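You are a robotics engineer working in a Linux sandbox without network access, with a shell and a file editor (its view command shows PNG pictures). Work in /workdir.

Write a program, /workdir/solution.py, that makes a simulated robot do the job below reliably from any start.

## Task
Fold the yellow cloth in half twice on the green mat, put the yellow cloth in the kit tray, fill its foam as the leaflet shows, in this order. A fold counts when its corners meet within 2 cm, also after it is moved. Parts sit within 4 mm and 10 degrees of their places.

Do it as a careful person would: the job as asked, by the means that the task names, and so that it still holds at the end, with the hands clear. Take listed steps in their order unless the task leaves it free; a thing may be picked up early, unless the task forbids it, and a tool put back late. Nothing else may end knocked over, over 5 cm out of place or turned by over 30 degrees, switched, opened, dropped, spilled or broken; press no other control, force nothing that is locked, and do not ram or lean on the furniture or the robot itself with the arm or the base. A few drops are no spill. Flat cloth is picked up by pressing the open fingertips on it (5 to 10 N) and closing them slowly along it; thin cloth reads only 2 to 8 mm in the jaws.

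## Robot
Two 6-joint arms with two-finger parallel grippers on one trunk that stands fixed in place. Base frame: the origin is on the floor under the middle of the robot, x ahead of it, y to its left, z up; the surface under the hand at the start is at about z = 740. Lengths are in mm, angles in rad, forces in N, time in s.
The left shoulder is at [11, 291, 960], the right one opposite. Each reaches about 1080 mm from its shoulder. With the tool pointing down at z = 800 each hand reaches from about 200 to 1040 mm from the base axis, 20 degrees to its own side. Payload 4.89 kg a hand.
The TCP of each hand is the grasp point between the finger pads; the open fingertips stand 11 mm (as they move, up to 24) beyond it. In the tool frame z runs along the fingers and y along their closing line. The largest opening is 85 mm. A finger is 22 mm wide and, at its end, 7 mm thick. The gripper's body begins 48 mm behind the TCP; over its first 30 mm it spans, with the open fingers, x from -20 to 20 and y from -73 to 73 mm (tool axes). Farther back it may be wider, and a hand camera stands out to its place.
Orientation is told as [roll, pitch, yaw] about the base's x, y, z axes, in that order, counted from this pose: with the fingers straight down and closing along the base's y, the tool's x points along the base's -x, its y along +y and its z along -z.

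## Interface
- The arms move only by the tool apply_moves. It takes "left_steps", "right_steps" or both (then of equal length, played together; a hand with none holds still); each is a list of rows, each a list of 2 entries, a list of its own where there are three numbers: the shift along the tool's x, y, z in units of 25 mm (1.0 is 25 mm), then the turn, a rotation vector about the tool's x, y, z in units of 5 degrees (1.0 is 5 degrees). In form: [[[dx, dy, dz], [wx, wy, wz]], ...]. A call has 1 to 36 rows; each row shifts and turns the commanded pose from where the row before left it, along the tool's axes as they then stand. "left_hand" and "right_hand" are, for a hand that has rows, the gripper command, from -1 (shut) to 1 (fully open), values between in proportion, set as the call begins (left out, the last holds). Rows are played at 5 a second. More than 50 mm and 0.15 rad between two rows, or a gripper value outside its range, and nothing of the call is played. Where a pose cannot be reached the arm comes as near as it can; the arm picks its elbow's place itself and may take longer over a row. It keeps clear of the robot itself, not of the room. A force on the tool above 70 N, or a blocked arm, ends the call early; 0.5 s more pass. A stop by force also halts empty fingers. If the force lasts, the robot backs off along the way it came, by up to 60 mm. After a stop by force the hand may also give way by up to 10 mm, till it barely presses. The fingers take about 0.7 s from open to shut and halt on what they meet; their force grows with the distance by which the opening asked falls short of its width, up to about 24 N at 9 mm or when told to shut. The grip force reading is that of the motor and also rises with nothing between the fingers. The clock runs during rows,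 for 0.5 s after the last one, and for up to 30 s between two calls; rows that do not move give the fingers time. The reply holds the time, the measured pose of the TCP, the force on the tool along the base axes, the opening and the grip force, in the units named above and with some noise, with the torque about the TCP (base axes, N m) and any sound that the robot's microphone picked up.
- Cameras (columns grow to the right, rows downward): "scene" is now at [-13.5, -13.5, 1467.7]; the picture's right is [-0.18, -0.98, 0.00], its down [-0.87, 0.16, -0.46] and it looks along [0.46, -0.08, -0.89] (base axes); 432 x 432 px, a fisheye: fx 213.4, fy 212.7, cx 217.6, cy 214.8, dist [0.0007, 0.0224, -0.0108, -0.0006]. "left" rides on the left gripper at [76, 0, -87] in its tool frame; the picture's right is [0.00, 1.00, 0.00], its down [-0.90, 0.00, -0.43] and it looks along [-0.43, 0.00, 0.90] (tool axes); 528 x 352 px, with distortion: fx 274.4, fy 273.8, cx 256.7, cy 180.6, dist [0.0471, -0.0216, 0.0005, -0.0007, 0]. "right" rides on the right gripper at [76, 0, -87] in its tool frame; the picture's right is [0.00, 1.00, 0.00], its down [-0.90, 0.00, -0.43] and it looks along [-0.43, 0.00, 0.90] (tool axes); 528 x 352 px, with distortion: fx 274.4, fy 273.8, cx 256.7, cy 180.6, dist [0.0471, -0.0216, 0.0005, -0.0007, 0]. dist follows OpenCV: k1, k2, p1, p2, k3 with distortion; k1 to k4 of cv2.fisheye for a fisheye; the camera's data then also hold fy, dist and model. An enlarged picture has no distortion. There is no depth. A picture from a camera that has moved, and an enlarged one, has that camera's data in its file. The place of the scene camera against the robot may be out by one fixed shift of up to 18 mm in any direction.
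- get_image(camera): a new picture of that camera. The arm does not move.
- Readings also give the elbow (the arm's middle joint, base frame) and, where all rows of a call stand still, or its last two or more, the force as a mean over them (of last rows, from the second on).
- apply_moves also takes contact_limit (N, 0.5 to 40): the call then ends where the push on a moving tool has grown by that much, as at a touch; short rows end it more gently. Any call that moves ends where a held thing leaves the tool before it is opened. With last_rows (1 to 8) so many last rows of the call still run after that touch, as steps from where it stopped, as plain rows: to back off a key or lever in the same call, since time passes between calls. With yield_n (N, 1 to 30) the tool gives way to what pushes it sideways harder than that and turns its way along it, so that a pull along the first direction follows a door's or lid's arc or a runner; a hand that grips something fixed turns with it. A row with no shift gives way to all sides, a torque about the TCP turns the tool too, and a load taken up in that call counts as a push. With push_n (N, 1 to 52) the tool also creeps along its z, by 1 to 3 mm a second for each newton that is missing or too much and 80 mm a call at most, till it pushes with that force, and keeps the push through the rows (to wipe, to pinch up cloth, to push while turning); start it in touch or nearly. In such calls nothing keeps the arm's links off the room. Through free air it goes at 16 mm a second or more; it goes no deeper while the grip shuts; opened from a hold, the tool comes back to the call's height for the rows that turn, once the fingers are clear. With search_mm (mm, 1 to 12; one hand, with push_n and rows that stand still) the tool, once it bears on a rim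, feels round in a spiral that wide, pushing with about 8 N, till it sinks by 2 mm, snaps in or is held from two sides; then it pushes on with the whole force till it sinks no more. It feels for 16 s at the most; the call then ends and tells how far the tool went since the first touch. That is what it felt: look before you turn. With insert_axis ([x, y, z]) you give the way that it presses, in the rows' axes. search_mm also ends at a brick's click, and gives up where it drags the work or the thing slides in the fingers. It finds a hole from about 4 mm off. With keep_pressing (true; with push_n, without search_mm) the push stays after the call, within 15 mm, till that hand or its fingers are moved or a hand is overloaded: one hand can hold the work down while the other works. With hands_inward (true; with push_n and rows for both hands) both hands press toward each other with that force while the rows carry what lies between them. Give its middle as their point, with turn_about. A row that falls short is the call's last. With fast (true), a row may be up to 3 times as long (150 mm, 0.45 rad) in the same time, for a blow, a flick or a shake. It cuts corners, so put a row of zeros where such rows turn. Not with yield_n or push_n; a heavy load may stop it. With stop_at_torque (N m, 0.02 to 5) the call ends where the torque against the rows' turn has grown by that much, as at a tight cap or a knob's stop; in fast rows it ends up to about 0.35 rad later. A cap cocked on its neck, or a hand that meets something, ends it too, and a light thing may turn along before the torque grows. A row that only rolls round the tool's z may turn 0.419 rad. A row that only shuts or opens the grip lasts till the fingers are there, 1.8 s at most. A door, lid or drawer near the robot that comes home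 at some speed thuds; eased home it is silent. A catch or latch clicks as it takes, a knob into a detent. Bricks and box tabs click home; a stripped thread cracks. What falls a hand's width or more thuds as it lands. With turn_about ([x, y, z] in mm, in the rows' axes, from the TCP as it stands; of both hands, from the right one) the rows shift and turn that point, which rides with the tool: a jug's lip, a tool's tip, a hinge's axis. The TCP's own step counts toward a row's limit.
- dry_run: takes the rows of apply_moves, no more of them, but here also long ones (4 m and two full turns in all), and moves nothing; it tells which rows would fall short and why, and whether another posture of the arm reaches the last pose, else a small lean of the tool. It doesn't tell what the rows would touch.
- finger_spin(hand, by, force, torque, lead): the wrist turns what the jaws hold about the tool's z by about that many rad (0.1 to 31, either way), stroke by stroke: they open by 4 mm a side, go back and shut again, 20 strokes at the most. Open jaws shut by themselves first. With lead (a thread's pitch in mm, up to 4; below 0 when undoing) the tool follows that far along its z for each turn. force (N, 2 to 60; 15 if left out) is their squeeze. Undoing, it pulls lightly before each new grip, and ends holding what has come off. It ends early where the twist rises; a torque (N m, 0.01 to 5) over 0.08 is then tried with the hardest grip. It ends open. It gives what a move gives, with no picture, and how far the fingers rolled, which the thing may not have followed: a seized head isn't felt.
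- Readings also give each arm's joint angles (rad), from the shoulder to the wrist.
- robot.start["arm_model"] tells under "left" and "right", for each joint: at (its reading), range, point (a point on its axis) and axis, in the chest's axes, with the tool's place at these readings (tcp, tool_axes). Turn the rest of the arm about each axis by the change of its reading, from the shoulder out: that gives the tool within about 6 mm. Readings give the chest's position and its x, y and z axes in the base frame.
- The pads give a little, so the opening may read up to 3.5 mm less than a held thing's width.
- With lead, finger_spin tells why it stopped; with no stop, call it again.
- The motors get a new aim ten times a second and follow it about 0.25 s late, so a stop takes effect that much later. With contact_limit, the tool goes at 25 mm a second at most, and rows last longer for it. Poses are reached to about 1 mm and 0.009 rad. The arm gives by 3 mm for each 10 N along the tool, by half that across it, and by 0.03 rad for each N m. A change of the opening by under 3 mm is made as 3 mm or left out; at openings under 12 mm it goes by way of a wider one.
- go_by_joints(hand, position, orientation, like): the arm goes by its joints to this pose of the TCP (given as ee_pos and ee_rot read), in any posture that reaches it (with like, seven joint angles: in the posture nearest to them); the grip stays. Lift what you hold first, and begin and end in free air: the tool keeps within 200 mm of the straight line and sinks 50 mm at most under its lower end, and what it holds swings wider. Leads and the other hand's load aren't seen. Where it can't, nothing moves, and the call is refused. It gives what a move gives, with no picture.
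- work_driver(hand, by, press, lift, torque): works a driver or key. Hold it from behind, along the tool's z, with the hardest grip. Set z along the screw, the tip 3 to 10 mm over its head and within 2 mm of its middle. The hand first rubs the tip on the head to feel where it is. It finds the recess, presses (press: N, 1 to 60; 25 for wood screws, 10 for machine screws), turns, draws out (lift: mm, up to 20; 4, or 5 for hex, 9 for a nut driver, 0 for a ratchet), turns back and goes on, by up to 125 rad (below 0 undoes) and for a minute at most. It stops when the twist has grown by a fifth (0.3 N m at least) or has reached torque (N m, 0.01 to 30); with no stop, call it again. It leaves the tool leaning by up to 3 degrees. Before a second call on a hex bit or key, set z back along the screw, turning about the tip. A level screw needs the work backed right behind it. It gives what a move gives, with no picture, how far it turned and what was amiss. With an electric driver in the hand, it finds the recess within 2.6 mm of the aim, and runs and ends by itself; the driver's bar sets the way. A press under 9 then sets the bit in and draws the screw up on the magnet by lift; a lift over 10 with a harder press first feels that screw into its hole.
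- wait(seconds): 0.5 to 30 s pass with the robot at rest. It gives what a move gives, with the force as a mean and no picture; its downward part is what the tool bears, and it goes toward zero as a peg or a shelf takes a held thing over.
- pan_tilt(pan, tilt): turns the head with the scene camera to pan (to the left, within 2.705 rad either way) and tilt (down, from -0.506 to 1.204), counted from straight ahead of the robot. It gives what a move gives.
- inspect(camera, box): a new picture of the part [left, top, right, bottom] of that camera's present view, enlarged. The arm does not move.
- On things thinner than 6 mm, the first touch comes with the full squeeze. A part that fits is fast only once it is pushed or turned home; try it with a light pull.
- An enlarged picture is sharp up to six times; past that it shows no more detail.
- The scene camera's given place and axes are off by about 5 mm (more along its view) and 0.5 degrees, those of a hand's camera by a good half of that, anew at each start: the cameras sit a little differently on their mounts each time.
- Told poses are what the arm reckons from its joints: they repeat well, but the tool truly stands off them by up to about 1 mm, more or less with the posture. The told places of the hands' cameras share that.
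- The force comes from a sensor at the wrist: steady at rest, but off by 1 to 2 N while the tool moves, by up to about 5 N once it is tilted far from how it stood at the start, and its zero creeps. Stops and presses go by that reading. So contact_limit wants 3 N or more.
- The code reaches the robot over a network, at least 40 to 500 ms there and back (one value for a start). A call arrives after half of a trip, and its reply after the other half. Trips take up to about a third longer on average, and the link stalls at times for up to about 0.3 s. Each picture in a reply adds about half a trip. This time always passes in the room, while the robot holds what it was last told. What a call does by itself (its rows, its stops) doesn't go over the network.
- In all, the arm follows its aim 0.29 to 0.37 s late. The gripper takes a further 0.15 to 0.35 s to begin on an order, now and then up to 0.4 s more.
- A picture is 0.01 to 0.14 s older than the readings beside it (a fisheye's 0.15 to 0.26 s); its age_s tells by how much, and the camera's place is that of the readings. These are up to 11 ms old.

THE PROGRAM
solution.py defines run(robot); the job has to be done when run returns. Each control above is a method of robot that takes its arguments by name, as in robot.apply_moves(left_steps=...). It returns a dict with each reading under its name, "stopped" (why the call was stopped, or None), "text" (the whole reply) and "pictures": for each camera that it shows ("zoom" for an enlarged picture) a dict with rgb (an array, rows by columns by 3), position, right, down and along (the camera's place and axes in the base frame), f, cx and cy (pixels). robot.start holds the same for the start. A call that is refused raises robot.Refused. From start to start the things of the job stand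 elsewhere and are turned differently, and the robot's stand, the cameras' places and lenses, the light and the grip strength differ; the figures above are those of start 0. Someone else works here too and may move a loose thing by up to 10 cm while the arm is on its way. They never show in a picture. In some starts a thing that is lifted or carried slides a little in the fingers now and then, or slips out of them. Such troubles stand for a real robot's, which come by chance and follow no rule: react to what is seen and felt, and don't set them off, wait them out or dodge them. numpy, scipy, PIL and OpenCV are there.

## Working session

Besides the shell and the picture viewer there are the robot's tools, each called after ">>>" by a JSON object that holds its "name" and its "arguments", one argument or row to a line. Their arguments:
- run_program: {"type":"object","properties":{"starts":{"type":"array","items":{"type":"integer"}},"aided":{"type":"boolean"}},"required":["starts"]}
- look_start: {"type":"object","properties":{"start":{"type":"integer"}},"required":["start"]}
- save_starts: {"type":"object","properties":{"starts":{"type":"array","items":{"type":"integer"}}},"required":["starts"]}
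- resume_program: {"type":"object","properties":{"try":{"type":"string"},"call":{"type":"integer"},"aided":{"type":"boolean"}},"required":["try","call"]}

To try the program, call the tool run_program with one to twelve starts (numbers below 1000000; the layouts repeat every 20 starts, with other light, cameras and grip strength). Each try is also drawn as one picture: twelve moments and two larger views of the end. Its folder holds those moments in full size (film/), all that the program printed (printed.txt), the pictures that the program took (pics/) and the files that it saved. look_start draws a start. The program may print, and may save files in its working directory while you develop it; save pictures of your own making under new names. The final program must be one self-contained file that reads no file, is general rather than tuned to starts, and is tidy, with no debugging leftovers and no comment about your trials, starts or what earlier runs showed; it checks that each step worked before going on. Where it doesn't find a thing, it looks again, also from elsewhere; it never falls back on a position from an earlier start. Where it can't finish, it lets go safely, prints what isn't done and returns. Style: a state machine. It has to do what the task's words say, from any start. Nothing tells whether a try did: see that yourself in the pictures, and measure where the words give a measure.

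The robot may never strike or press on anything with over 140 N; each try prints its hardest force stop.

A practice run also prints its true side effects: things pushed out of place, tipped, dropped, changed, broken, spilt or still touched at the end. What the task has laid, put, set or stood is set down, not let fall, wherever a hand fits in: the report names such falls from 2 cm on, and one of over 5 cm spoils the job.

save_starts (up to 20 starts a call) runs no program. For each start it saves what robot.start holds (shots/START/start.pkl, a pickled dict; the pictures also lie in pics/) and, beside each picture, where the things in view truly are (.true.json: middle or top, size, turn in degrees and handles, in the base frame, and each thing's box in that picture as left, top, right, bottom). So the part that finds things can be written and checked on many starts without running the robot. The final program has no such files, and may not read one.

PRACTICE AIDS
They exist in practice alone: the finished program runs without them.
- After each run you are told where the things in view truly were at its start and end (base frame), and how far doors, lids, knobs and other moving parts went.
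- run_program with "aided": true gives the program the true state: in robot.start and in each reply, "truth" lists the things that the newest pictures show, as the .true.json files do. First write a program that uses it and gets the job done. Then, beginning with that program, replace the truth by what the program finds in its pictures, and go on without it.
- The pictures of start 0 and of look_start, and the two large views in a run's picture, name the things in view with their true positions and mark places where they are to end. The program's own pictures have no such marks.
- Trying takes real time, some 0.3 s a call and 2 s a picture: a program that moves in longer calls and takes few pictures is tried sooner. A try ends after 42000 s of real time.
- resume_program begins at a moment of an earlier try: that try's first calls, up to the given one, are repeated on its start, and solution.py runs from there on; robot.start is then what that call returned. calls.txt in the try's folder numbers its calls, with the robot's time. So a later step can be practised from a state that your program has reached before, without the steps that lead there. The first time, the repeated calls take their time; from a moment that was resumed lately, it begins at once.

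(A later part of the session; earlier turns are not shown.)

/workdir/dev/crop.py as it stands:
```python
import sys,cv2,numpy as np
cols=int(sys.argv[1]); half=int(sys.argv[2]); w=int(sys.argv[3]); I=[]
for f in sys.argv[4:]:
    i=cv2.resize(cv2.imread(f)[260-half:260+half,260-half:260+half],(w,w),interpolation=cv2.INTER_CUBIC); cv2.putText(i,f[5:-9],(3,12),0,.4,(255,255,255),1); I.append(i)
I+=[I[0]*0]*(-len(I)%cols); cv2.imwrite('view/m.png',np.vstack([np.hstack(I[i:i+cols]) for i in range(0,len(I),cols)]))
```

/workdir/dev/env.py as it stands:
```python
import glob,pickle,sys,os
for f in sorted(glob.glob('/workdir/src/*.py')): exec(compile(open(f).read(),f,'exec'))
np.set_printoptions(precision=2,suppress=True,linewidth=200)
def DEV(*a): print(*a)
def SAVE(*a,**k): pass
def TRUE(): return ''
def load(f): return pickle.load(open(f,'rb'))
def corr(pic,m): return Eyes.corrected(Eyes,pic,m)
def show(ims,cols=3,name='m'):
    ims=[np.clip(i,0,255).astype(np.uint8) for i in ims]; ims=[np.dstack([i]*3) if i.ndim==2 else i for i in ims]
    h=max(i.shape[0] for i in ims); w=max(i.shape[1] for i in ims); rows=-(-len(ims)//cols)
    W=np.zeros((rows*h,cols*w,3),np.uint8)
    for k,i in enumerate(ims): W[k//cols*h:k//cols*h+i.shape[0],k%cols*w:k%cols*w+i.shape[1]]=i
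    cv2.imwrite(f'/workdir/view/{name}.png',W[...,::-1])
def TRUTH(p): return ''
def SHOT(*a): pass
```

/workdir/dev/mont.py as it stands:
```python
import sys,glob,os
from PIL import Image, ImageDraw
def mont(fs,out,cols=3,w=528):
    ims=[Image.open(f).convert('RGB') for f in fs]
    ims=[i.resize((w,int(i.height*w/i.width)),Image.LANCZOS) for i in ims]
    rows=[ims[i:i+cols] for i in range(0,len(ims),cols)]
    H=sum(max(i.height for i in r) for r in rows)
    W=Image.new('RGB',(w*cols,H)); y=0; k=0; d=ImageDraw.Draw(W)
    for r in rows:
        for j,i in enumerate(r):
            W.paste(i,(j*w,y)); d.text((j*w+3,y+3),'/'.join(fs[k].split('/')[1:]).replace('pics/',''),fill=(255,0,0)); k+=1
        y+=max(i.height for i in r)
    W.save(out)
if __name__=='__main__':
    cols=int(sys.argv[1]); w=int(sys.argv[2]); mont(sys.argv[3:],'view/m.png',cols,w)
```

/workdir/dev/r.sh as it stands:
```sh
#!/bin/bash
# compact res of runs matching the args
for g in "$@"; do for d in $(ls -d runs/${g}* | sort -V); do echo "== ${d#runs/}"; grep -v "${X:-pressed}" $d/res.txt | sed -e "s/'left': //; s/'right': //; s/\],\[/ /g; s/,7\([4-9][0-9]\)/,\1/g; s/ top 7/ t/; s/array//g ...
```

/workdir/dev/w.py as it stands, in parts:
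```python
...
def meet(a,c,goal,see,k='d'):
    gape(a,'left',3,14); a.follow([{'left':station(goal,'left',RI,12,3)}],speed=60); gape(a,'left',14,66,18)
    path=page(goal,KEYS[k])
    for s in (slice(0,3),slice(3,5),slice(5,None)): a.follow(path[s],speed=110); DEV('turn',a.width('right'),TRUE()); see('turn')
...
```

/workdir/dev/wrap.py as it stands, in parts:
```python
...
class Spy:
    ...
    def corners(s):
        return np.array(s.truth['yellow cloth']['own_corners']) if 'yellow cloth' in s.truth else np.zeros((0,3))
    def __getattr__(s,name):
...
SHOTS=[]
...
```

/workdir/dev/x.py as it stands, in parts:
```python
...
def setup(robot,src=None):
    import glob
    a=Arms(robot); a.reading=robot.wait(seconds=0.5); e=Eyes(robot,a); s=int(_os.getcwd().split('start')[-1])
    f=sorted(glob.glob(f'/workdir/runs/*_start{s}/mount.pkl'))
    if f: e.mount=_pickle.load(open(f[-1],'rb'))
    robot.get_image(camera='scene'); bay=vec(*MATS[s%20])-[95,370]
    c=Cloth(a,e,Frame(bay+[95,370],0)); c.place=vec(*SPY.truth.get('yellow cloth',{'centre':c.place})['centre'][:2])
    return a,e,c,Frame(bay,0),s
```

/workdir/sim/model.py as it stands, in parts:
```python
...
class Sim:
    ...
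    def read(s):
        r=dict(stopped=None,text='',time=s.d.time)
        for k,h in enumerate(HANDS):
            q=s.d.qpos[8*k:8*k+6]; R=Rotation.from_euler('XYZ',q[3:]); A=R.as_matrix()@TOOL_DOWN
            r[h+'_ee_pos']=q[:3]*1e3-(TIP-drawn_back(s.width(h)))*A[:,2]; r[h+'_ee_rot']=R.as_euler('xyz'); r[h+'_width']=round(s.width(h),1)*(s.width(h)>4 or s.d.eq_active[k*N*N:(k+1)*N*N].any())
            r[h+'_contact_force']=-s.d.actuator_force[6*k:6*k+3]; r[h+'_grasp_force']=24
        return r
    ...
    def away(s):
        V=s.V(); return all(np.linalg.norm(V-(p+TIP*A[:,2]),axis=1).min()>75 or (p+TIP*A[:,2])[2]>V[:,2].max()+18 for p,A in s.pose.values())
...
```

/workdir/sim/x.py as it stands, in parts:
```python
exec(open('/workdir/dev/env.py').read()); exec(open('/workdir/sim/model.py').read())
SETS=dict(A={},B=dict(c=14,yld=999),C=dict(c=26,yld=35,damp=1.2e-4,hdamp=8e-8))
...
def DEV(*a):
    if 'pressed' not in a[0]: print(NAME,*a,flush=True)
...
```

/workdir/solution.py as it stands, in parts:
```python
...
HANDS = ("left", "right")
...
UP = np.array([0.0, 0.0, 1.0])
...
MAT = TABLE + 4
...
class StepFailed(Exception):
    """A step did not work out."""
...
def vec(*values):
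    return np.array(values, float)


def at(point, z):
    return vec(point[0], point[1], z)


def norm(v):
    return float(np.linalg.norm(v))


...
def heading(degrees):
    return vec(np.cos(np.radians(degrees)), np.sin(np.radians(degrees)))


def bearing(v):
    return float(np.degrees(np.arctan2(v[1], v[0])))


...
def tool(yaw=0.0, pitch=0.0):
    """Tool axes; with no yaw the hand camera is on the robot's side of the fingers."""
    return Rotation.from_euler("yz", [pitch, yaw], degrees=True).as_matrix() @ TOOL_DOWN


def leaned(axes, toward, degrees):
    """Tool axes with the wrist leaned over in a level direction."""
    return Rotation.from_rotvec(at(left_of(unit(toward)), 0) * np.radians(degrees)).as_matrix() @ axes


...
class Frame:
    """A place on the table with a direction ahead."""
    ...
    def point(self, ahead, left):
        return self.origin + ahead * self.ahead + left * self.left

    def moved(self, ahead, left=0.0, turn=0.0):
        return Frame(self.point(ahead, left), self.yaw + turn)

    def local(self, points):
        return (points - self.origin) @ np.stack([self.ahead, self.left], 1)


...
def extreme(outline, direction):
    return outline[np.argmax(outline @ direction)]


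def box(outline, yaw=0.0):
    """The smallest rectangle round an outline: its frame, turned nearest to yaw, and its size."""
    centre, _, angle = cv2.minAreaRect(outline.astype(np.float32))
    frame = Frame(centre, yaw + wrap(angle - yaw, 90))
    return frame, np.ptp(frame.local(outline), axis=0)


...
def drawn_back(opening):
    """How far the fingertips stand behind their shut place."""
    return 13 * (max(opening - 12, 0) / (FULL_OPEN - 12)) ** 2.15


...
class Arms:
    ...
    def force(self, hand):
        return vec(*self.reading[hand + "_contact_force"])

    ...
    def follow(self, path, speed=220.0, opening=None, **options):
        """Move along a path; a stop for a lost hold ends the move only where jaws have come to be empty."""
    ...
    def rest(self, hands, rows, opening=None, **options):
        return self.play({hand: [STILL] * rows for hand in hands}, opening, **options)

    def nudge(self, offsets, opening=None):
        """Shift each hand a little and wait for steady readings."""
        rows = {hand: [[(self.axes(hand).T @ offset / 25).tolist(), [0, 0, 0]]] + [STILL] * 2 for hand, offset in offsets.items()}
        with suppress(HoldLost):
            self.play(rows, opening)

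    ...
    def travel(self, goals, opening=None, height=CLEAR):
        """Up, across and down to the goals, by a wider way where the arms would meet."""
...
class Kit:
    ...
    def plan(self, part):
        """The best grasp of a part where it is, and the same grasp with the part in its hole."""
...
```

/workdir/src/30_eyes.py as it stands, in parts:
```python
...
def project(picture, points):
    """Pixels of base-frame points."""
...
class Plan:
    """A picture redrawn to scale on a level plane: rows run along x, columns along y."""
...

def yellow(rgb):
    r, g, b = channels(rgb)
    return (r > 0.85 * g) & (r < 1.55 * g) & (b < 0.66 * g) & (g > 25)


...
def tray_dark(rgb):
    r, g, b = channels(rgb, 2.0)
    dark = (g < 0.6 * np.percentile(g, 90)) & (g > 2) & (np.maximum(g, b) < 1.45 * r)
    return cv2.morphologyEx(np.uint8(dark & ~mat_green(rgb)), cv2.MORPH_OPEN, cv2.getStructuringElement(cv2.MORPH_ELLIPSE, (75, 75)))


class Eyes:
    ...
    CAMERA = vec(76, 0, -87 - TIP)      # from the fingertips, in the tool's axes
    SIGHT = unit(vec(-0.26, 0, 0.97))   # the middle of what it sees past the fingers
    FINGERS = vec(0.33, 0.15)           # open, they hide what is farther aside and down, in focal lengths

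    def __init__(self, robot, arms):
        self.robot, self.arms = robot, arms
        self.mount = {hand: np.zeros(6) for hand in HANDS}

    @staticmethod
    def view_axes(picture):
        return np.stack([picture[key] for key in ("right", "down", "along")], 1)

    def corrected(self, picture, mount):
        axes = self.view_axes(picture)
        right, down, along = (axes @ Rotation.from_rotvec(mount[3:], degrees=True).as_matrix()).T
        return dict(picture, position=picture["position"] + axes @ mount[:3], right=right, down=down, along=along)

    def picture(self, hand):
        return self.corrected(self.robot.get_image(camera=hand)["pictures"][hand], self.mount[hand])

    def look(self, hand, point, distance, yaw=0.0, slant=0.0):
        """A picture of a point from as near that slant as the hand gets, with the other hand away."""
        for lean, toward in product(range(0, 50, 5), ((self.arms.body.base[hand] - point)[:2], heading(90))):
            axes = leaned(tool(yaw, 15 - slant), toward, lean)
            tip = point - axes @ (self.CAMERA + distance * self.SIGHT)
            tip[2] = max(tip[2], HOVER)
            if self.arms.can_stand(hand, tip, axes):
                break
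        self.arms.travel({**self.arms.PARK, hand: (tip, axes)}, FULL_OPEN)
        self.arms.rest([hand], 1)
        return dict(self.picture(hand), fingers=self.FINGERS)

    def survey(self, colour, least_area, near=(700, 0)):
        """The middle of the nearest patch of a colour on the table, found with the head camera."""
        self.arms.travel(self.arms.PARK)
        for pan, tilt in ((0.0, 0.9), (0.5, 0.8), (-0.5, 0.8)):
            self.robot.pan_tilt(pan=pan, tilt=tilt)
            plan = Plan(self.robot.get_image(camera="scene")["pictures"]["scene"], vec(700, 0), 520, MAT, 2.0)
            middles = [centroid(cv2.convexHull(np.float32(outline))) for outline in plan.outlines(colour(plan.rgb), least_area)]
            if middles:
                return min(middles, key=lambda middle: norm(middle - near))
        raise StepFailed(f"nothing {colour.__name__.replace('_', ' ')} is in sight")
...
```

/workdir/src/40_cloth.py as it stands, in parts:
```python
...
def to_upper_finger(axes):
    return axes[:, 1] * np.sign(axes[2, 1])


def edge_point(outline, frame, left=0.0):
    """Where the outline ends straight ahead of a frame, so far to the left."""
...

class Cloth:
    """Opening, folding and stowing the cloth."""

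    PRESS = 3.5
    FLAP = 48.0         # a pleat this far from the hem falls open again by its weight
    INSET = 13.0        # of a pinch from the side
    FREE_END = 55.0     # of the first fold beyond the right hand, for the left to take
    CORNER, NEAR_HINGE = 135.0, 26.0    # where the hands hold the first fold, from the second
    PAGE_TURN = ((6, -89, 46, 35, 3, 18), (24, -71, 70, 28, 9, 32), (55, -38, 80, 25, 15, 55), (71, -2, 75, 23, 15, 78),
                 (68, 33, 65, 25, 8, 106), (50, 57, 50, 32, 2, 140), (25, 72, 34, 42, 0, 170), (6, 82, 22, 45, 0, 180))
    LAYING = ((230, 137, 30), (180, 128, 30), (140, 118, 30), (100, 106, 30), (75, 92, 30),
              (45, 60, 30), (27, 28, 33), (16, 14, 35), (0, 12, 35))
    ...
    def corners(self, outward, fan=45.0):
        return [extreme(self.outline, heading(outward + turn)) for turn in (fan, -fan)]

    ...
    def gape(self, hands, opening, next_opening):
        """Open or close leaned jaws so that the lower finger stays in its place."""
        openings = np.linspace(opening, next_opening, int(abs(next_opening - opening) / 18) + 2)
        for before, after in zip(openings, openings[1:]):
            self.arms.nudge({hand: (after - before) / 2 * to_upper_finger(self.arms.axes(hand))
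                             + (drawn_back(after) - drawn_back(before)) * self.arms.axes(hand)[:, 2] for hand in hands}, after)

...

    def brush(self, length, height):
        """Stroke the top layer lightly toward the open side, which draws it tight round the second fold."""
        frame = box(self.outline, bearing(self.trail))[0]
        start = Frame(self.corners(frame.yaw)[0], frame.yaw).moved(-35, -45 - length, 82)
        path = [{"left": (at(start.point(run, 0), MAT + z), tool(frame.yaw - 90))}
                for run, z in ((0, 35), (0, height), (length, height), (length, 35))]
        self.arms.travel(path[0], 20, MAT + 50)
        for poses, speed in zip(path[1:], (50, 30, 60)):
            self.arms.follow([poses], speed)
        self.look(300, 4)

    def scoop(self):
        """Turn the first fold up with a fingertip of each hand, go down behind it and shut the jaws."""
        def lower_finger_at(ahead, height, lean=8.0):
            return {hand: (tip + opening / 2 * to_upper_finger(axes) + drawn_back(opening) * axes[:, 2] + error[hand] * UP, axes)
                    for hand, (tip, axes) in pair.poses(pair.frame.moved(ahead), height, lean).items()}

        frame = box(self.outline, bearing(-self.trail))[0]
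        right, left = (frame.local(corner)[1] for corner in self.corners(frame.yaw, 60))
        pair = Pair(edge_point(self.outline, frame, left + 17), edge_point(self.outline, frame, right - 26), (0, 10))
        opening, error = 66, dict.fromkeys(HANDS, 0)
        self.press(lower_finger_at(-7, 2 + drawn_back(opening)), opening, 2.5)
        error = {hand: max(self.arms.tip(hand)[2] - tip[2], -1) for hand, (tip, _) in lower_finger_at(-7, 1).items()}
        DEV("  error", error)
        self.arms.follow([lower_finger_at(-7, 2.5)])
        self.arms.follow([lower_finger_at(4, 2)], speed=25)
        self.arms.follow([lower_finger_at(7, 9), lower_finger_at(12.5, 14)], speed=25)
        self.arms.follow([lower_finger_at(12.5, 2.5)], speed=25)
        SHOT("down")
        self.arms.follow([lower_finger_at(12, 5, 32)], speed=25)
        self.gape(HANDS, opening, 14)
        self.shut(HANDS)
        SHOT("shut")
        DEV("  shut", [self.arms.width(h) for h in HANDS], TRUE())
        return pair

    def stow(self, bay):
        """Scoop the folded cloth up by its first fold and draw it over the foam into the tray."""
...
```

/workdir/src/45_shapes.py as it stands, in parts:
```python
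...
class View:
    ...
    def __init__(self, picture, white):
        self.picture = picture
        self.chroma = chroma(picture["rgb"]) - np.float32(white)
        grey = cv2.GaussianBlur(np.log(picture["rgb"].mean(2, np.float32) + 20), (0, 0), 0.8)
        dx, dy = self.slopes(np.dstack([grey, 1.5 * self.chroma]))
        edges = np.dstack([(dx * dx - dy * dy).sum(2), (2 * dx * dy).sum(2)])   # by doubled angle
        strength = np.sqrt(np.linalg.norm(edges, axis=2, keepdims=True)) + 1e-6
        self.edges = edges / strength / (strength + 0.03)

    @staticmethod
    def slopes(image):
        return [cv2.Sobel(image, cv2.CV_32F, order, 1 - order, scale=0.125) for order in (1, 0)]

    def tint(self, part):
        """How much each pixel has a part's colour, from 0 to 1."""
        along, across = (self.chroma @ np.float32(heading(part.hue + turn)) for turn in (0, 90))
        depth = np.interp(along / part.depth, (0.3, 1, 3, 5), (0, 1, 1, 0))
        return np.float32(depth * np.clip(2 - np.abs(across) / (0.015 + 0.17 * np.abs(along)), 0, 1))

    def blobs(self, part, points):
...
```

View /workdir/view/m.png

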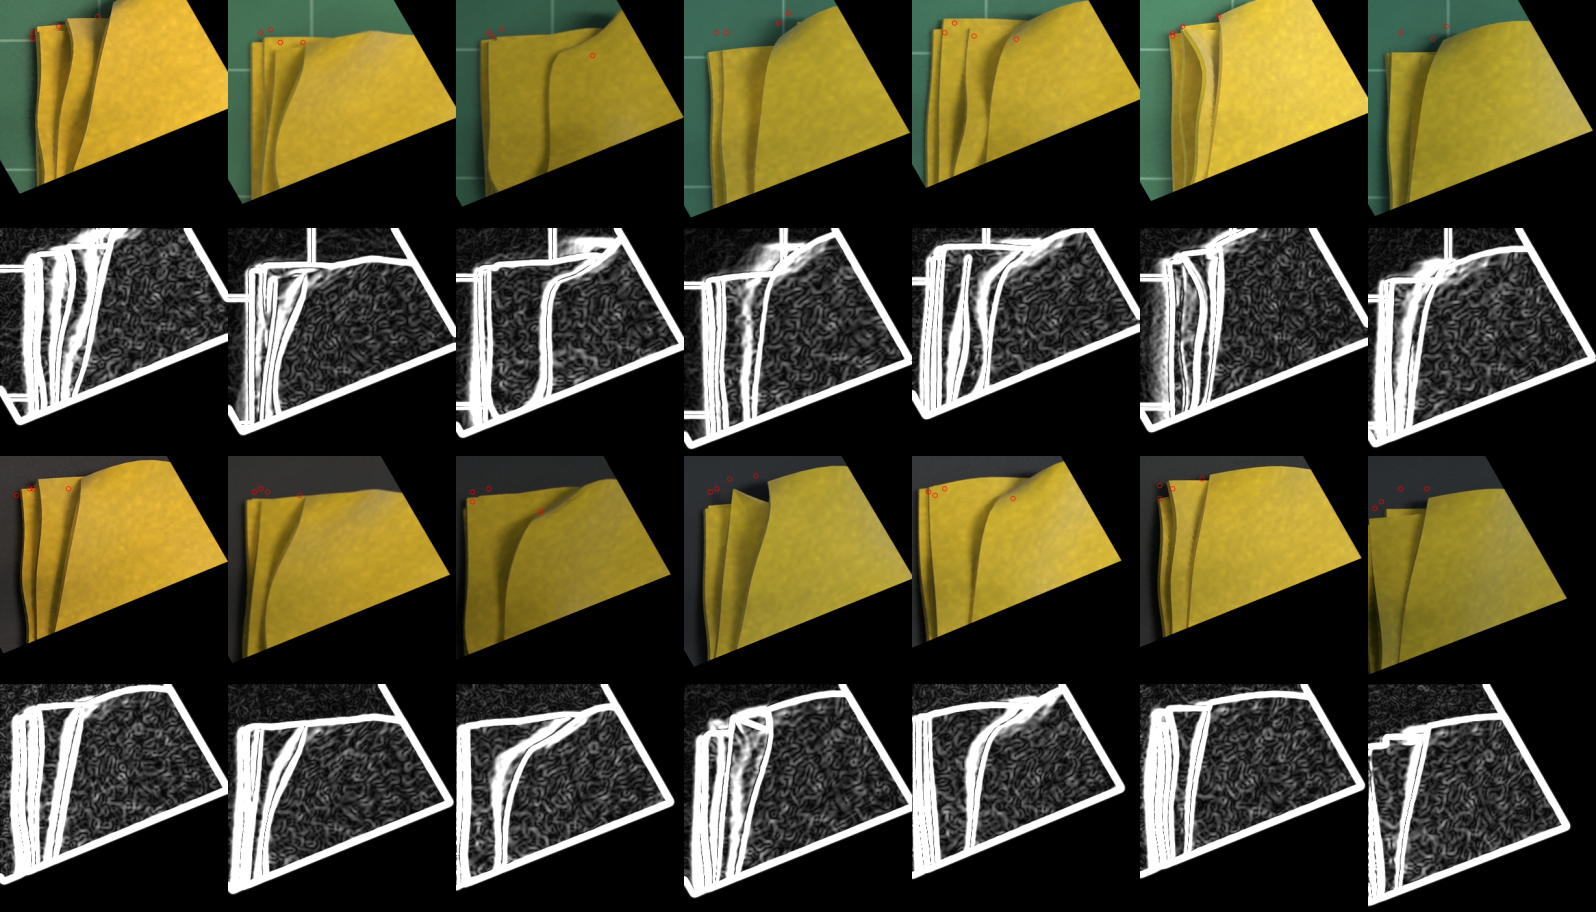

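```bash
cd /workdir && python3 - <<'E'
import re
p='src/40_cloth.py'; s=open(p).read()
a=s.index("    def brush("); b=s.index("    def scoop(")
s=s[:a]+'''    def open_corner(self):
        """The frame at the folded cloth's corner where its own four corners meet."""
        yaw = box(self.outline, bearing(self.trail))[0].yaw
        return Frame(self.corners(yaw, 55)[0], yaw)

    def corner_gap(self):
        """How far the top layer's corner lies from the outermost one."""
        corner = self.open_corner()
        middle = at(corner.point(-22, -24), MAT + 3)
        self.eyes.aim("left", middle, 230, corner.yaw - 80, 30)
        return top_layer_gap(Plan(self.eyes.close_up("left", middle), middle, 42, middle[2], 0.2), corner.yaw)

    def draw_top(self, length):
        """With one fingertip beside the open side as a stop, draw the top layer toward it with the other."""
        spot, opening = self.open_corner().moved(-24, 0, 90), 48 + length
        axes = leaned(tool(spot.yaw - 90), spot.ahead, 4)
        tip = (at(edge_point(self.outline, spot) + 3 * spot.ahead, MAT + 1.8)
               + opening / 2 * to_upper_finger(axes) + drawn_back(opening) * axes[:, 2])
        self.arms.travel({"left": (tip + 35 * UP, axes)}, opening, MAT + 60)
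        self.arms.follow([{"left": (tip, axes)}], speed=25, contact_limit=4)
        SHOT("down")
        self.gape(["left"], opening, opening - length)
        SHOT("drawn")
        DEV("  drawn", length, self.arms.force("left"), TRUE())
        self.arms.nudge({"left": 35 * UP})

    def even_out(self):
        """Bring the corners together, and see that they meet."""
        for _ in range(3):
            gap = self.corner_gap()
            DEV("  gap seen", gap, TRUE())
            if gap < self.NEAT:
                return
            self.draw_top(min(gap - 3, 28))
            self.look(300, 4)
        gap = self.corner_gap()
        DEV("  gap seen", gap, TRUE())
        if gap > self.MET:
            raise StepFailed("the cloth's corners do not meet")

'''+s[b:]
s=s.replace('''class Cloth:
    """Opening, folding and stowing the cloth."""

''','''def top_layer_gap(plan, yaw):
    """From the outermost corner in a close view to the top layer: the largest yellow patch that no edge crosses."""
    cloth = yellow(plan.rgb) & plan.seen
    grey = cv2.GaussianBlur(np.log(plan.rgb[..., :2].sum(2) + 20), (0, 0), 2)
    slope = np.hypot(*slopes(grey))
    outlines = plan.outlines(cloth, 400)
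    if outlines:
        smooth = np.uint8(cloth & (slope < 3.5 * np.median(slope[cloth])))
        tops = plan.outlines(cv2.morphologyEx(smooth, cv2.MORPH_OPEN, disc(13)), 200)
        if tops:
            corner = Frame(extreme(outlines[0], heading(yaw + 60)), yaw)
            SAVE(plan, "gap", [corner.origin, *tops[0][::25]])
            return np.linalg.norm(corner.local(tops[0]) * (2, 1), axis=1).min()
    return np.inf


class Cloth:
    """Opening, folding and stowing the cloth."""

    MET, NEAT = 18.0, 13.5      # gaps between the corners that will do, and that need no more work
''')
open(p,'w').write(s)
p='src/45_shapes.py'; s=open(p).read()
s=s.replace('''    @staticmethod
    def slopes(image):
        return [cv2.Sobel(image, cv2.CV_32F, order, 1 - order, scale=0.125) for order in (1, 0)]

''','').replace("self.slopes(","slopes(")
open(p,'w').write(s)
p='src/30_eyes.py'; s=open(p).read()
s=s.replace('''def yellow(rgb):''','''def slopes(image):
    return [cv2.Sobel(image, cv2.CV_32F, order, 1 - order, scale=0.125) for order in (1, 0)]


def disc(diameter):
    return cv2.getStructuringElement(cv2.MORPH_ELLIPSE, (diameter, diameter))


def yellow(rgb):''').replace("cv2.MORPH_OPEN, cv2.getStructuringElement(cv2.MORPH_ELLIPSE, (75, 75)))","cv2.MORPH_OPEN, disc(75))")
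s=s.replace('''    def look(self, hand, point, distance, yaw=0.0, slant=0.0):
        """A picture of a point from as near that slant as the hand gets, with the other hand away."""''','''    def aim(self, hand, point, distance, yaw=0.0, slant=0.0):
        """Aim a camera at a point from as near that slant as the hand gets, with the other hand away."""''')
s=s.replace('''        self.arms.rest([hand], 1)
        return dict(self.picture(hand), fingers=self.FINGERS)
''','''        self.arms.rest([hand], 1)

    def look(self, hand, point, distance, yaw=0.0, slant=0.0):
        self.aim(hand, point, distance, yaw, slant)
        return dict(self.picture(hand), fingers=self.FINGERS)

    def close_up(self, hand, point):
        """An enlarged picture round a point."""
        middle, half = project(self.picture(hand), point), vec(63, 42)
        reply = self.robot.inspect(camera=hand, box=np.concatenate([middle - half, middle + half]).astype(int).tolist())
        return self.corrected(reply["pictures"]["zoom"], self.mount[hand])
''')
open(p,'w').write(s)
E
cat > dev/t_lag.py <<'E'
exec(open('/workdir/dev/env.py').read()); import glob
for f in sorted(glob.glob('runs/134_*/o*corner.png')):
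    d=load(f.replace('/o','/p').replace('_corner.png','.pkl')); C=np.array(d['truth']['yellow cloth']['own_corners'])
    print(f[5:], round(top_layer_gap(Plan(d['pic'],C[0,:2]-23,42,MAT+3,0.2),0),1), round(max(norm(p-q) for p in C for q in C),1))
E
python3 dev/t_lag.py
cat > dev/a1.py <<'E'
def run(robot):
    a,e,c,bay,s=setup(robot); c.trail=vec(1,0)
    c.look(300,4); c.even_out()
    c.stow(bay); c.even_out()
E
cat src/*.py dev/x.py dev/a1.py dev/wrap.py > solution.py && python3 -c "import solution"
```

```text
134_start1/o136_corner.png 23.0 21.6
134_start1/o166_corner.png 19.5 16.6
134_start2/o174_corner.png 20.0 15.1
134_start2/o203_corner.png 19.0 16.2
134_start3/o127_corner.png 26.3 34.0
134_start3/o156_corner.png 25.9 22.9
134_start6/o122_corner.png 20.2 24.2
134_start6/o153_corner.png 21.0 17.4
134_start7/o129_corner.png 24.7 22.6
134_start7/o160_corner.png 26.1 26.6
134_start8/o114_corner.png 16.8 16.4
134_start8/o143_corner.png 13.2 15.2
134_start9/o113_corner.png 15.8 15.4
134_start9/o142_corner.png 20.1 18.5
```

```bash
cd /workdir && sed -i 's/return np.linalg.norm(corner.local(tops\[0\]) \* (2, 1), axis=1).min()/return np.linalg.norm(corner.local(tops[0]) * (2, 1), axis=1).min() - 1.5/' src/40_cloth.py && cat src/*.py dev/x.py dev/a1.py dev/wrap.py > solution.py && python3 -c "import solution"
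```

```text
(no output)
```

>>> {"name": "resume_program", "arguments": {
  "try": "134_start3",
  "call": 123,
  "aided": true
}}

```text
start 3: the program ran to its end; ended at 392 s after 72 calls; force stops 0; side effects: none; picture: runs/149_start3/film.png
truly, at the start (base frame, mm): yellow cloth middle [759.0, 264.0, 759.0], its own corners [[721.0, 332.0, 761.0], [681.0, 264.0, 745.0], [849.0, 171.0, 746.0], [891.0, 317.0, 745.0]], 32% lying open; green mat top [725.0, 180.0, 744.0], turned 90.0 degrees; kit tray top [630.0, -190.0, 744.0], turned -90.0 degrees; blue spray bottle middle [647.0, -431.0, 789.0], turned -131.0 degrees; red primer bottle middle [664.0, -379.0, 774.0], turned -6.0 degrees; green wax tube middle [808.0, -374.0, 780.0], turned 58.0 degrees; pocket squeegee middle [559.0, -345.0, 789.0], turned -90.0 degrees; felt block middle [470.0, -422.0, 770.0], turned -134.0 degrees; kit tray middle [680.0, -190.0, 755.0], turned -90.0 degrees
truly, at the end (base frame, mm): yellow cloth middle [626.0, -219.0, 752.0], its own corners [[720.0, -219.0, 745.0], [658.0, -126.0, 747.0], [691.0, -122.0, 745.0], [722.0, -211.0, 749.0]], 31% lying open; green mat top [725.0, 180.0, 744.0], turned 90.0 degrees; kit tray top [630.0, -190.0, 744.0], turned -90.0 degrees; blue spray bottle middle [647.0, -431.0, 789.0], turned -131.0 degrees; red primer bottle middle [664.0, -379.0, 774.0], turned -6.0 degrees; green wax tube middle [808.0, -374.0, 780.0], turned 58.0 degrees; pocket squeegee middle [559.0, -345.0, 789.0], turned -90.0 degrees; felt block middle [470.0, -422.0, 770.0], turned -134.0 degrees; kit tray middle [680.0, -190.0, 755.0], turned -90.0 degrees; cleaning kit leaflet middle [984.0, -285.0, 873.0], turned -90.0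 degrees
```

>>> {"name": "resume_program", "arguments": {
  "try": "134_start7",
  "call": 125,
  "aided": true
}}

```text
start 7: the program ran to its end; ended at 423 s after 103 calls; force stops 0; side effects: none; picture: runs/150_start7/film.png
truly, at the start (base frame, mm): yellow cloth middle [765.0, 146.0, 757.0], its own corners [[730.0, 194.0, 753.0], [685.0, 139.0, 745.0], [878.0, 97.0, 745.0], [870.0, 256.0, 746.0]], 40% lying open; green mat top [775.0, 130.0, 744.0], turned 90.0 degrees; kit tray top [680.0, -240.0, 744.0], turned -90.0 degrees; blue spray bottle middle [670.0, -499.0, 789.0], turned -94.0 degrees; red primer bottle middle [824.0, -427.0, 774.0], turned 78.0 degrees; green wax tube middle [504.0, -442.0, 780.0], turned 160.0 degrees; pocket squeegee middle [609.0, -395.0, 789.0], turned -90.0 degrees; felt block middle [756.0, -433.0, 770.0], turned 24.0 degrees; kit tray middle [730.0, -240.0, 755.0], turned -90.0 degrees
truly, at the end (base frame, mm): yellow cloth middle [674.0, -231.0, 748.0], its own corners [[736.0, -157.0, 745.0], [733.0, -163.0, 751.0], [733.0, -152.0, 746.0], [735.0, -153.0, 745.0]], 27% lying open; green mat top [775.0, 130.0, 744.0], turned 90.0 degrees; kit tray top [679.0, -236.0, 744.0], turned -90.0 degrees; blue spray bottle middle [670.0, -499.0, 789.0], turned -94.0 degrees; red primer bottle middle [824.0, -427.0, 774.0], turned 78.0 degrees; green wax tube middle [504.0, -442.0, 780.0], turned 160.0 degrees; pocket squeegee middle [609.0, -395.0, 789.0], turned -90.0 degrees; felt block middle [756.0, -433.0, 770.0], turned 24.0 degrees; kit tray middle [729.0, -236.0, 755.0], turned -90.0 degrees; cleaning kit leaflet middle [1034.0, -335.0, 873.0], turned -90.0 degrees
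```

```bash
cd /workdir && X="pressed\|error\|look\|laid" dev/r.sh 149 150; grep -h STOP runs/149_*/log.txt runs/150_*/log.txt | cut -c1-120; python3 dev/crop.py 6 115 250 runs/149_*/o*look.png runs/150_*/o*look.png; cp view/m.png view/a.png; python3 dev/mont.py 6 250 runs/149_*/o*_gap.png runs/150_*/o*_gap.png; python3 -c "
import cv2,numpy as np
cv2.imwrite('view/m.png',np.vstack([cv2.imread('view/a.png'),cv2.imread('view/m.png')]))"
```

```text
== 149_start3
9 gap seen 24.3 707,263,45 700,231,54 706,262,47 708,259,47 t65 sp 34
13 drawn 21.3 0.2 -0.3 0.4 707,263,45 700,250,51 706,263,47 708,260,47 t64 sp 16
21 gap seen 21.0 707,263,45 700,250,50 706,263,47 708,259,47 t64 sp 16
24 drawn 18.0 -0.3 -0.7 0.3 707,263,45 696,255,53 706,263,47 708,260,47 t72 sp 16
32 gap seen 16.8 707,263,45 696,257,50 706,263,47 708,260,47 t66 sp 13
35 drawn 13.8 0.5 -0.4 0.6 707,263,45 695,262,54 705,269,45 708,260,47 t69 sp 15
43 gap seen 16.5 707,263,45 694,262,49 705,269,45 708,260,47 t66 sp 14
60 shut 3.6, 2.4 709,259,45 689,259,49 707,264,45 709,256,47 t77 sp 20
62 hangs 2.4, 2.4 803,-206,71 801,-133,819 795,-135,83 802,-198,73 top 939 sp 87
72 gap seen 1.3 720,-219,45 658,-126,47 691,-122,45 722,-211,49 t84 sp 112
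== 150_start7
9 gap seen 22.4 762,247,45 760,225,50 761,238,48 765,244,46 t67 sp 23
13 drawn 19.4 0.1 -0.2 0. 762,247,45 758,238,50 759,246,48 764,244,46 t68 sp 11
21 gap seen 16.3 762,247,45 758,236,50 759,246,48 764,244,46 t68 sp 13
24 drawn 13.3 0.4 0. 0.4 762,247,45 758,238,50 759,246,47 764,244,46 t68 sp 11
32 gap seen 15.7 762,247,45 758,237,50 759,246,47 765,244,46 t68 sp 12
35 drawn 12.7 0.2 -0.3 0.7 762,247,45 756,242,50 757,249,47 764,245,46 t67 sp 9
43 gap seen 14.3 762,247,45 756,241,50 758,249,47 764,245,46 t68 sp 10
58 shut 3.6, 2.1 762,247,45 758,239,50 758,249,47 764,245,46 t67 sp 10
60 hangs 3.6, 2.1 866,-176,92 875,-183,809 868,-166,804 866,-168,97 top 938 sp 21
70 gap seen 20.3 742,-172,45 740,-186,51 739,-167,47 740,-167,45 t63 sp 20
73 drawn 17.3 0.1 -0.3 0.3 740,-167,45 737,-172,54 738,-164,47 738,-164,45 t63 sp 12
81 gap seen 15.1 739,-166,45 736,-172,51 736,-161,47 738,-162,45 t61 sp 12
84 drawn 12.1 0.2 -0.1 0.8 737,-159,46 732,-164,56 734,-158,48 735,-156,45 t64 sp 14
92 gap seen 15.0 736,-157,45 733,-163,51 733,-153,46 735,-153,45 t61 sp 12
95 drawn 12.0 -0.5 0.1 1. 736,-157,45 733,-163,51 733,-152,46 735,-153,45 t61 sp 12
103 gap seen 14.8 736,-157,45 733,-163,51 733,-152,46 735,-153,45 t61 sp 12
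     STOP stopped in row 7 (left hand): the force on the tool changed by as much as was asked; the commanded pose now li
```

View /workdir/view/m.png

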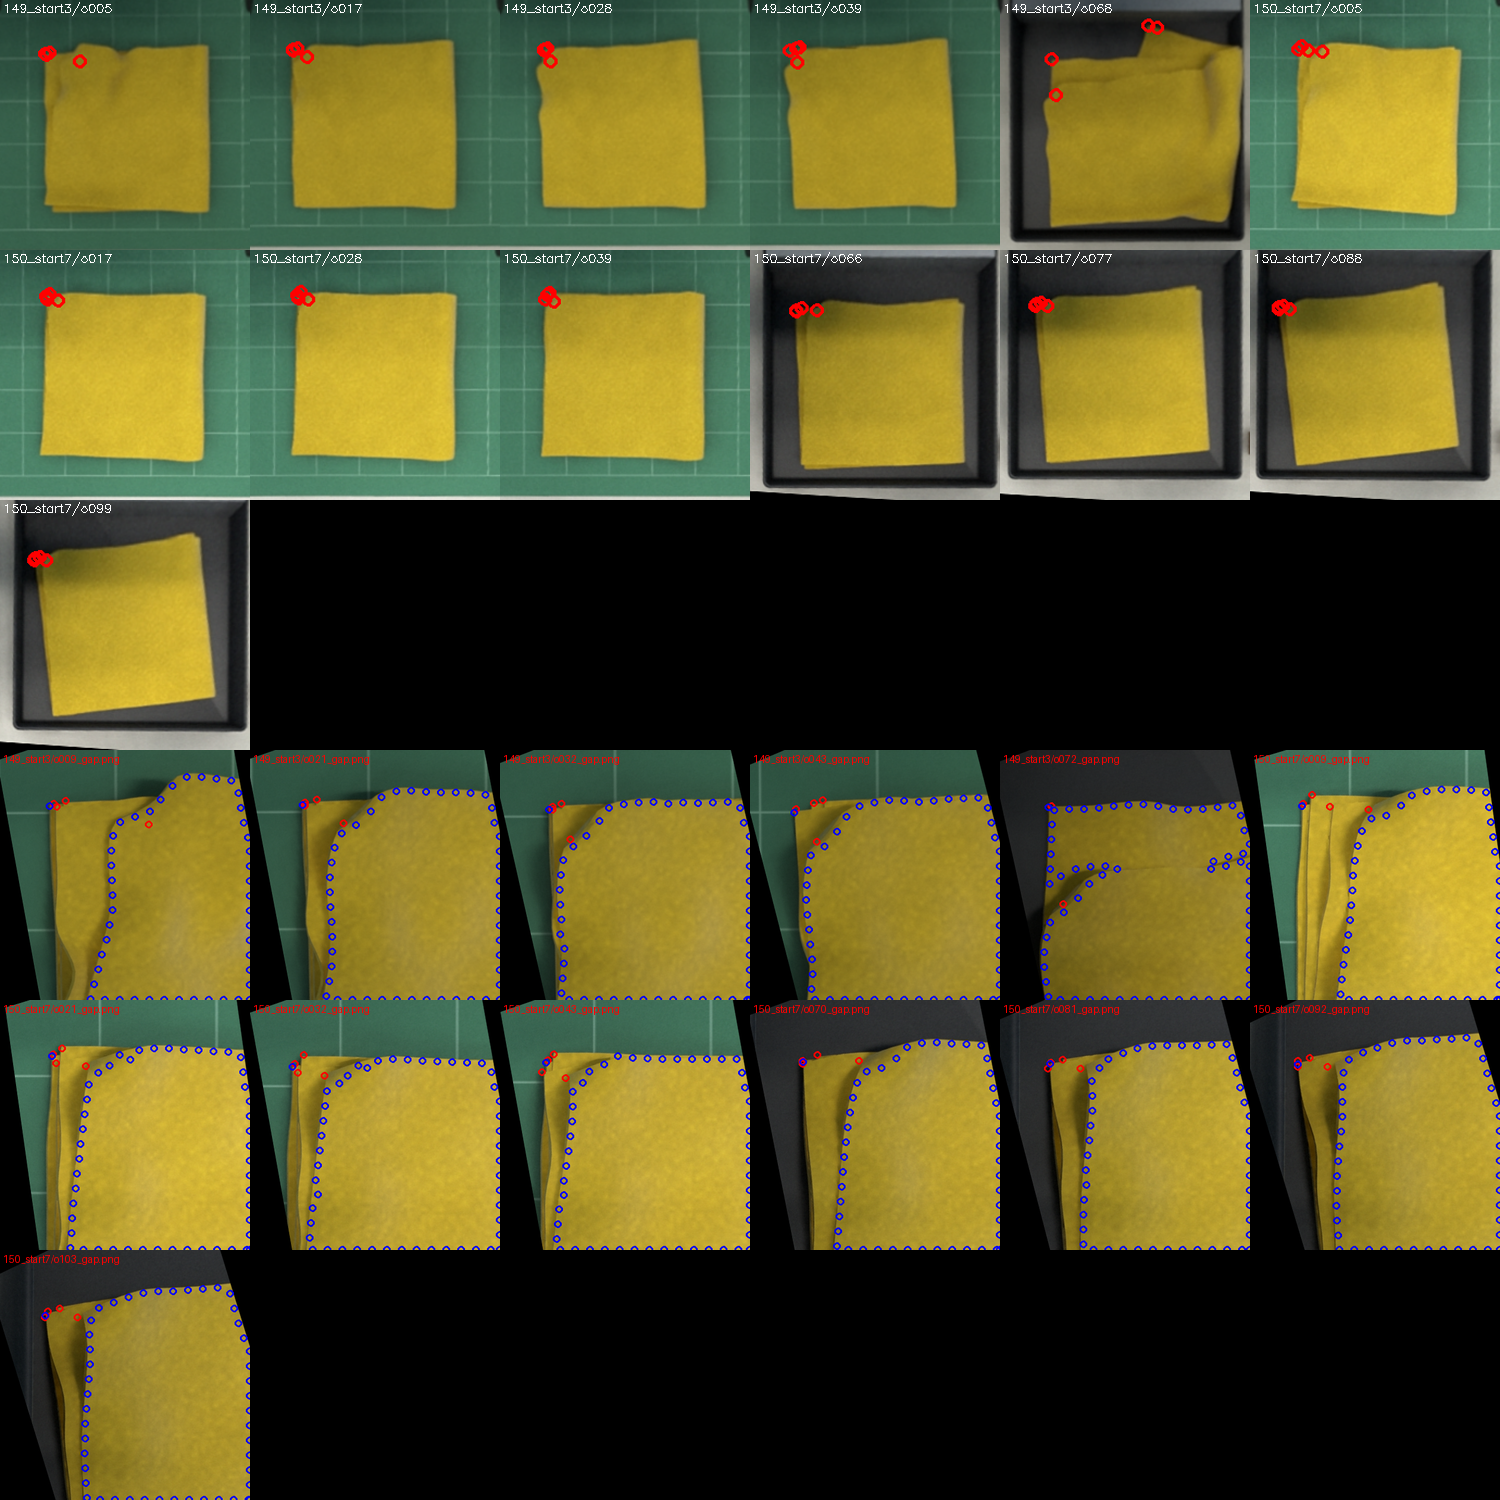

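```bash
cd /workdir
cat > dev/t_lag.py <<'E'
exec(open('/workdir/dev/env.py').read()); import glob
src=open('src/40_cloth.py').read(); src=src[src.index('def top_layer_gap'):src.index('class Cloth')]
R=[]
for f in sorted(sum([glob.glob(f'runs/{n}_*/o*corner.png')+glob.glob(f'runs/{n}_*/o*gap.png') for n in sys.argv[1:]],[])):
    d=load(f.replace('/o','/p').replace('_corner.png','.pkl').replace('_gap.png','.pkl')); C=np.array(d['truth']['yellow cloth']['own_corners']); r=[max(norm(p-q) for p in C for q in C)]
    import re
    for k in (1,1.4,2):
        exec(re.sub(r'\* \([0-9.]*, 1\)',f'* ({k}, 1)',src)); r.append(top_layer_gap(Plan(d['pic'],C[0,:2]-23,42,MAT+3,0.2),0))
    R.append(r)
print(np.array(sorted(R)).clip(0,99).round().astype(int).T)
E
python3 dev/t_lag.py 134 149 150
python3 - <<'E'
p='src/40_cloth.py'; s=open(p).read()
s=s.replace("[lower_finger_at(7, 9), lower_finger_at(12.5, 14)]","[lower_finger_at(7, 9), lower_finger_at(12, 15), lower_finger_at(17, 19)]").replace("lower_finger_at(12.5, 2.5)","lower_finger_at(17, 2.5)").replace("lower_finger_at(12, 5, 32)","lower_finger_at(16.5, 4.5, 28)")
open(p,'w').write(s)
E
cat > dev/a1.py <<'E'
def run(robot):
    a,e,c,bay,s=setup(robot); c.trail=vec(1,0); SHOTS.extend(HANDS)
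    c.look(300,4)
    c.stow(bay)
E
cat src/*.py dev/x.py dev/a1.py dev/wrap.py > solution.py && python3 -c "import solution"
```

```text
[[10 12 12 12 12 13 13 14 15 15 15 16 16 16 17 17 18 20 22 23 23 23 24 27 34 34 99]
 [12 14 14 13 14 14 13 13 17 12 14 15 17 15 18 19 18 18 21 21 22 20 18 22 22 23 99]
 [13 14 14 15 14 15 16 15 17 12 14 17 18 15 18 19 18 19 21 22 23 22 18 23 23 24 99]
 [15 15 15 16 15 17 17 16 19 12 14 21 18 15 18 20 19 21 22 24 23 24 19 25 24 25 99]]
```

>>> {"name": "resume_program", "arguments": {
  "try": "149_start3",
  "call": 166,
  "aided": true
}}

```text
start 3: the program ran to its end; ended at 383 s after 31 calls; force stops 0; side effects: none; picture: runs/151_start3/film.png
truly, at the start (base frame, mm): yellow cloth middle [759.0, 264.0, 759.0], its own corners [[721.0, 332.0, 761.0], [681.0, 264.0, 745.0], [849.0, 171.0, 746.0], [891.0, 317.0, 745.0]], 32% lying open; green mat top [725.0, 180.0, 744.0], turned 90.0 degrees; kit tray top [630.0, -190.0, 744.0], turned -90.0 degrees; blue spray bottle middle [647.0, -431.0, 789.0], turned -131.0 degrees; red primer bottle middle [664.0, -379.0, 774.0], turned -6.0 degrees; green wax tube middle [808.0, -374.0, 780.0], turned 58.0 degrees; pocket squeegee middle [559.0, -345.0, 789.0], turned -90.0 degrees; felt block middle [470.0, -422.0, 770.0], turned -134.0 degrees; kit tray middle [680.0, -190.0, 755.0], turned -90.0 degrees
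truly, at the end (base frame, mm): yellow cloth middle [624.0, -220.0, 753.0], its own corners [[719.0, -209.0, 745.0], [669.0, -124.0, 747.0], [676.0, -116.0, 745.0], [706.0, -192.0, 749.0]], 32% lying open; green mat top [725.0, 180.0, 744.0], turned 90.0 degrees; kit tray top [630.0, -190.0, 744.0], turned -90.0 degrees; blue spray bottle middle [647.0, -431.0, 789.0], turned -131.0 degrees; red primer bottle middle [664.0, -379.0, 774.0], turned -6.0 degrees; green wax tube middle [808.0, -374.0, 780.0], turned 58.0 degrees; pocket squeegee middle [559.0, -345.0, 789.0], turned -90.0 degrees; felt block middle [470.0, -422.0, 770.0], turned -134.0 degrees; kit tray middle [680.0, -190.0, 755.0], turned -90.0 degrees; cleaning kit leaflet middle [984.0, -285.0, 873.0], turned -90.0 degrees
```

```bash
cd /workdir && X="pressed\|error\|look\|laid" dev/r.sh 151; python3 dev/mont.py 4 399 runs/151_*/o*_{down,shut}.png
```

```text
== 151_start3
23 shut 6.0, 2.4 707,263,45 694,261,49 704,267,45 708,259,47 t74 sp 14
25 hangs 5.3, 1.9 795,-193,71 807,-131,818 798,-129,801 780,-186,72 top 940 sp 79
```

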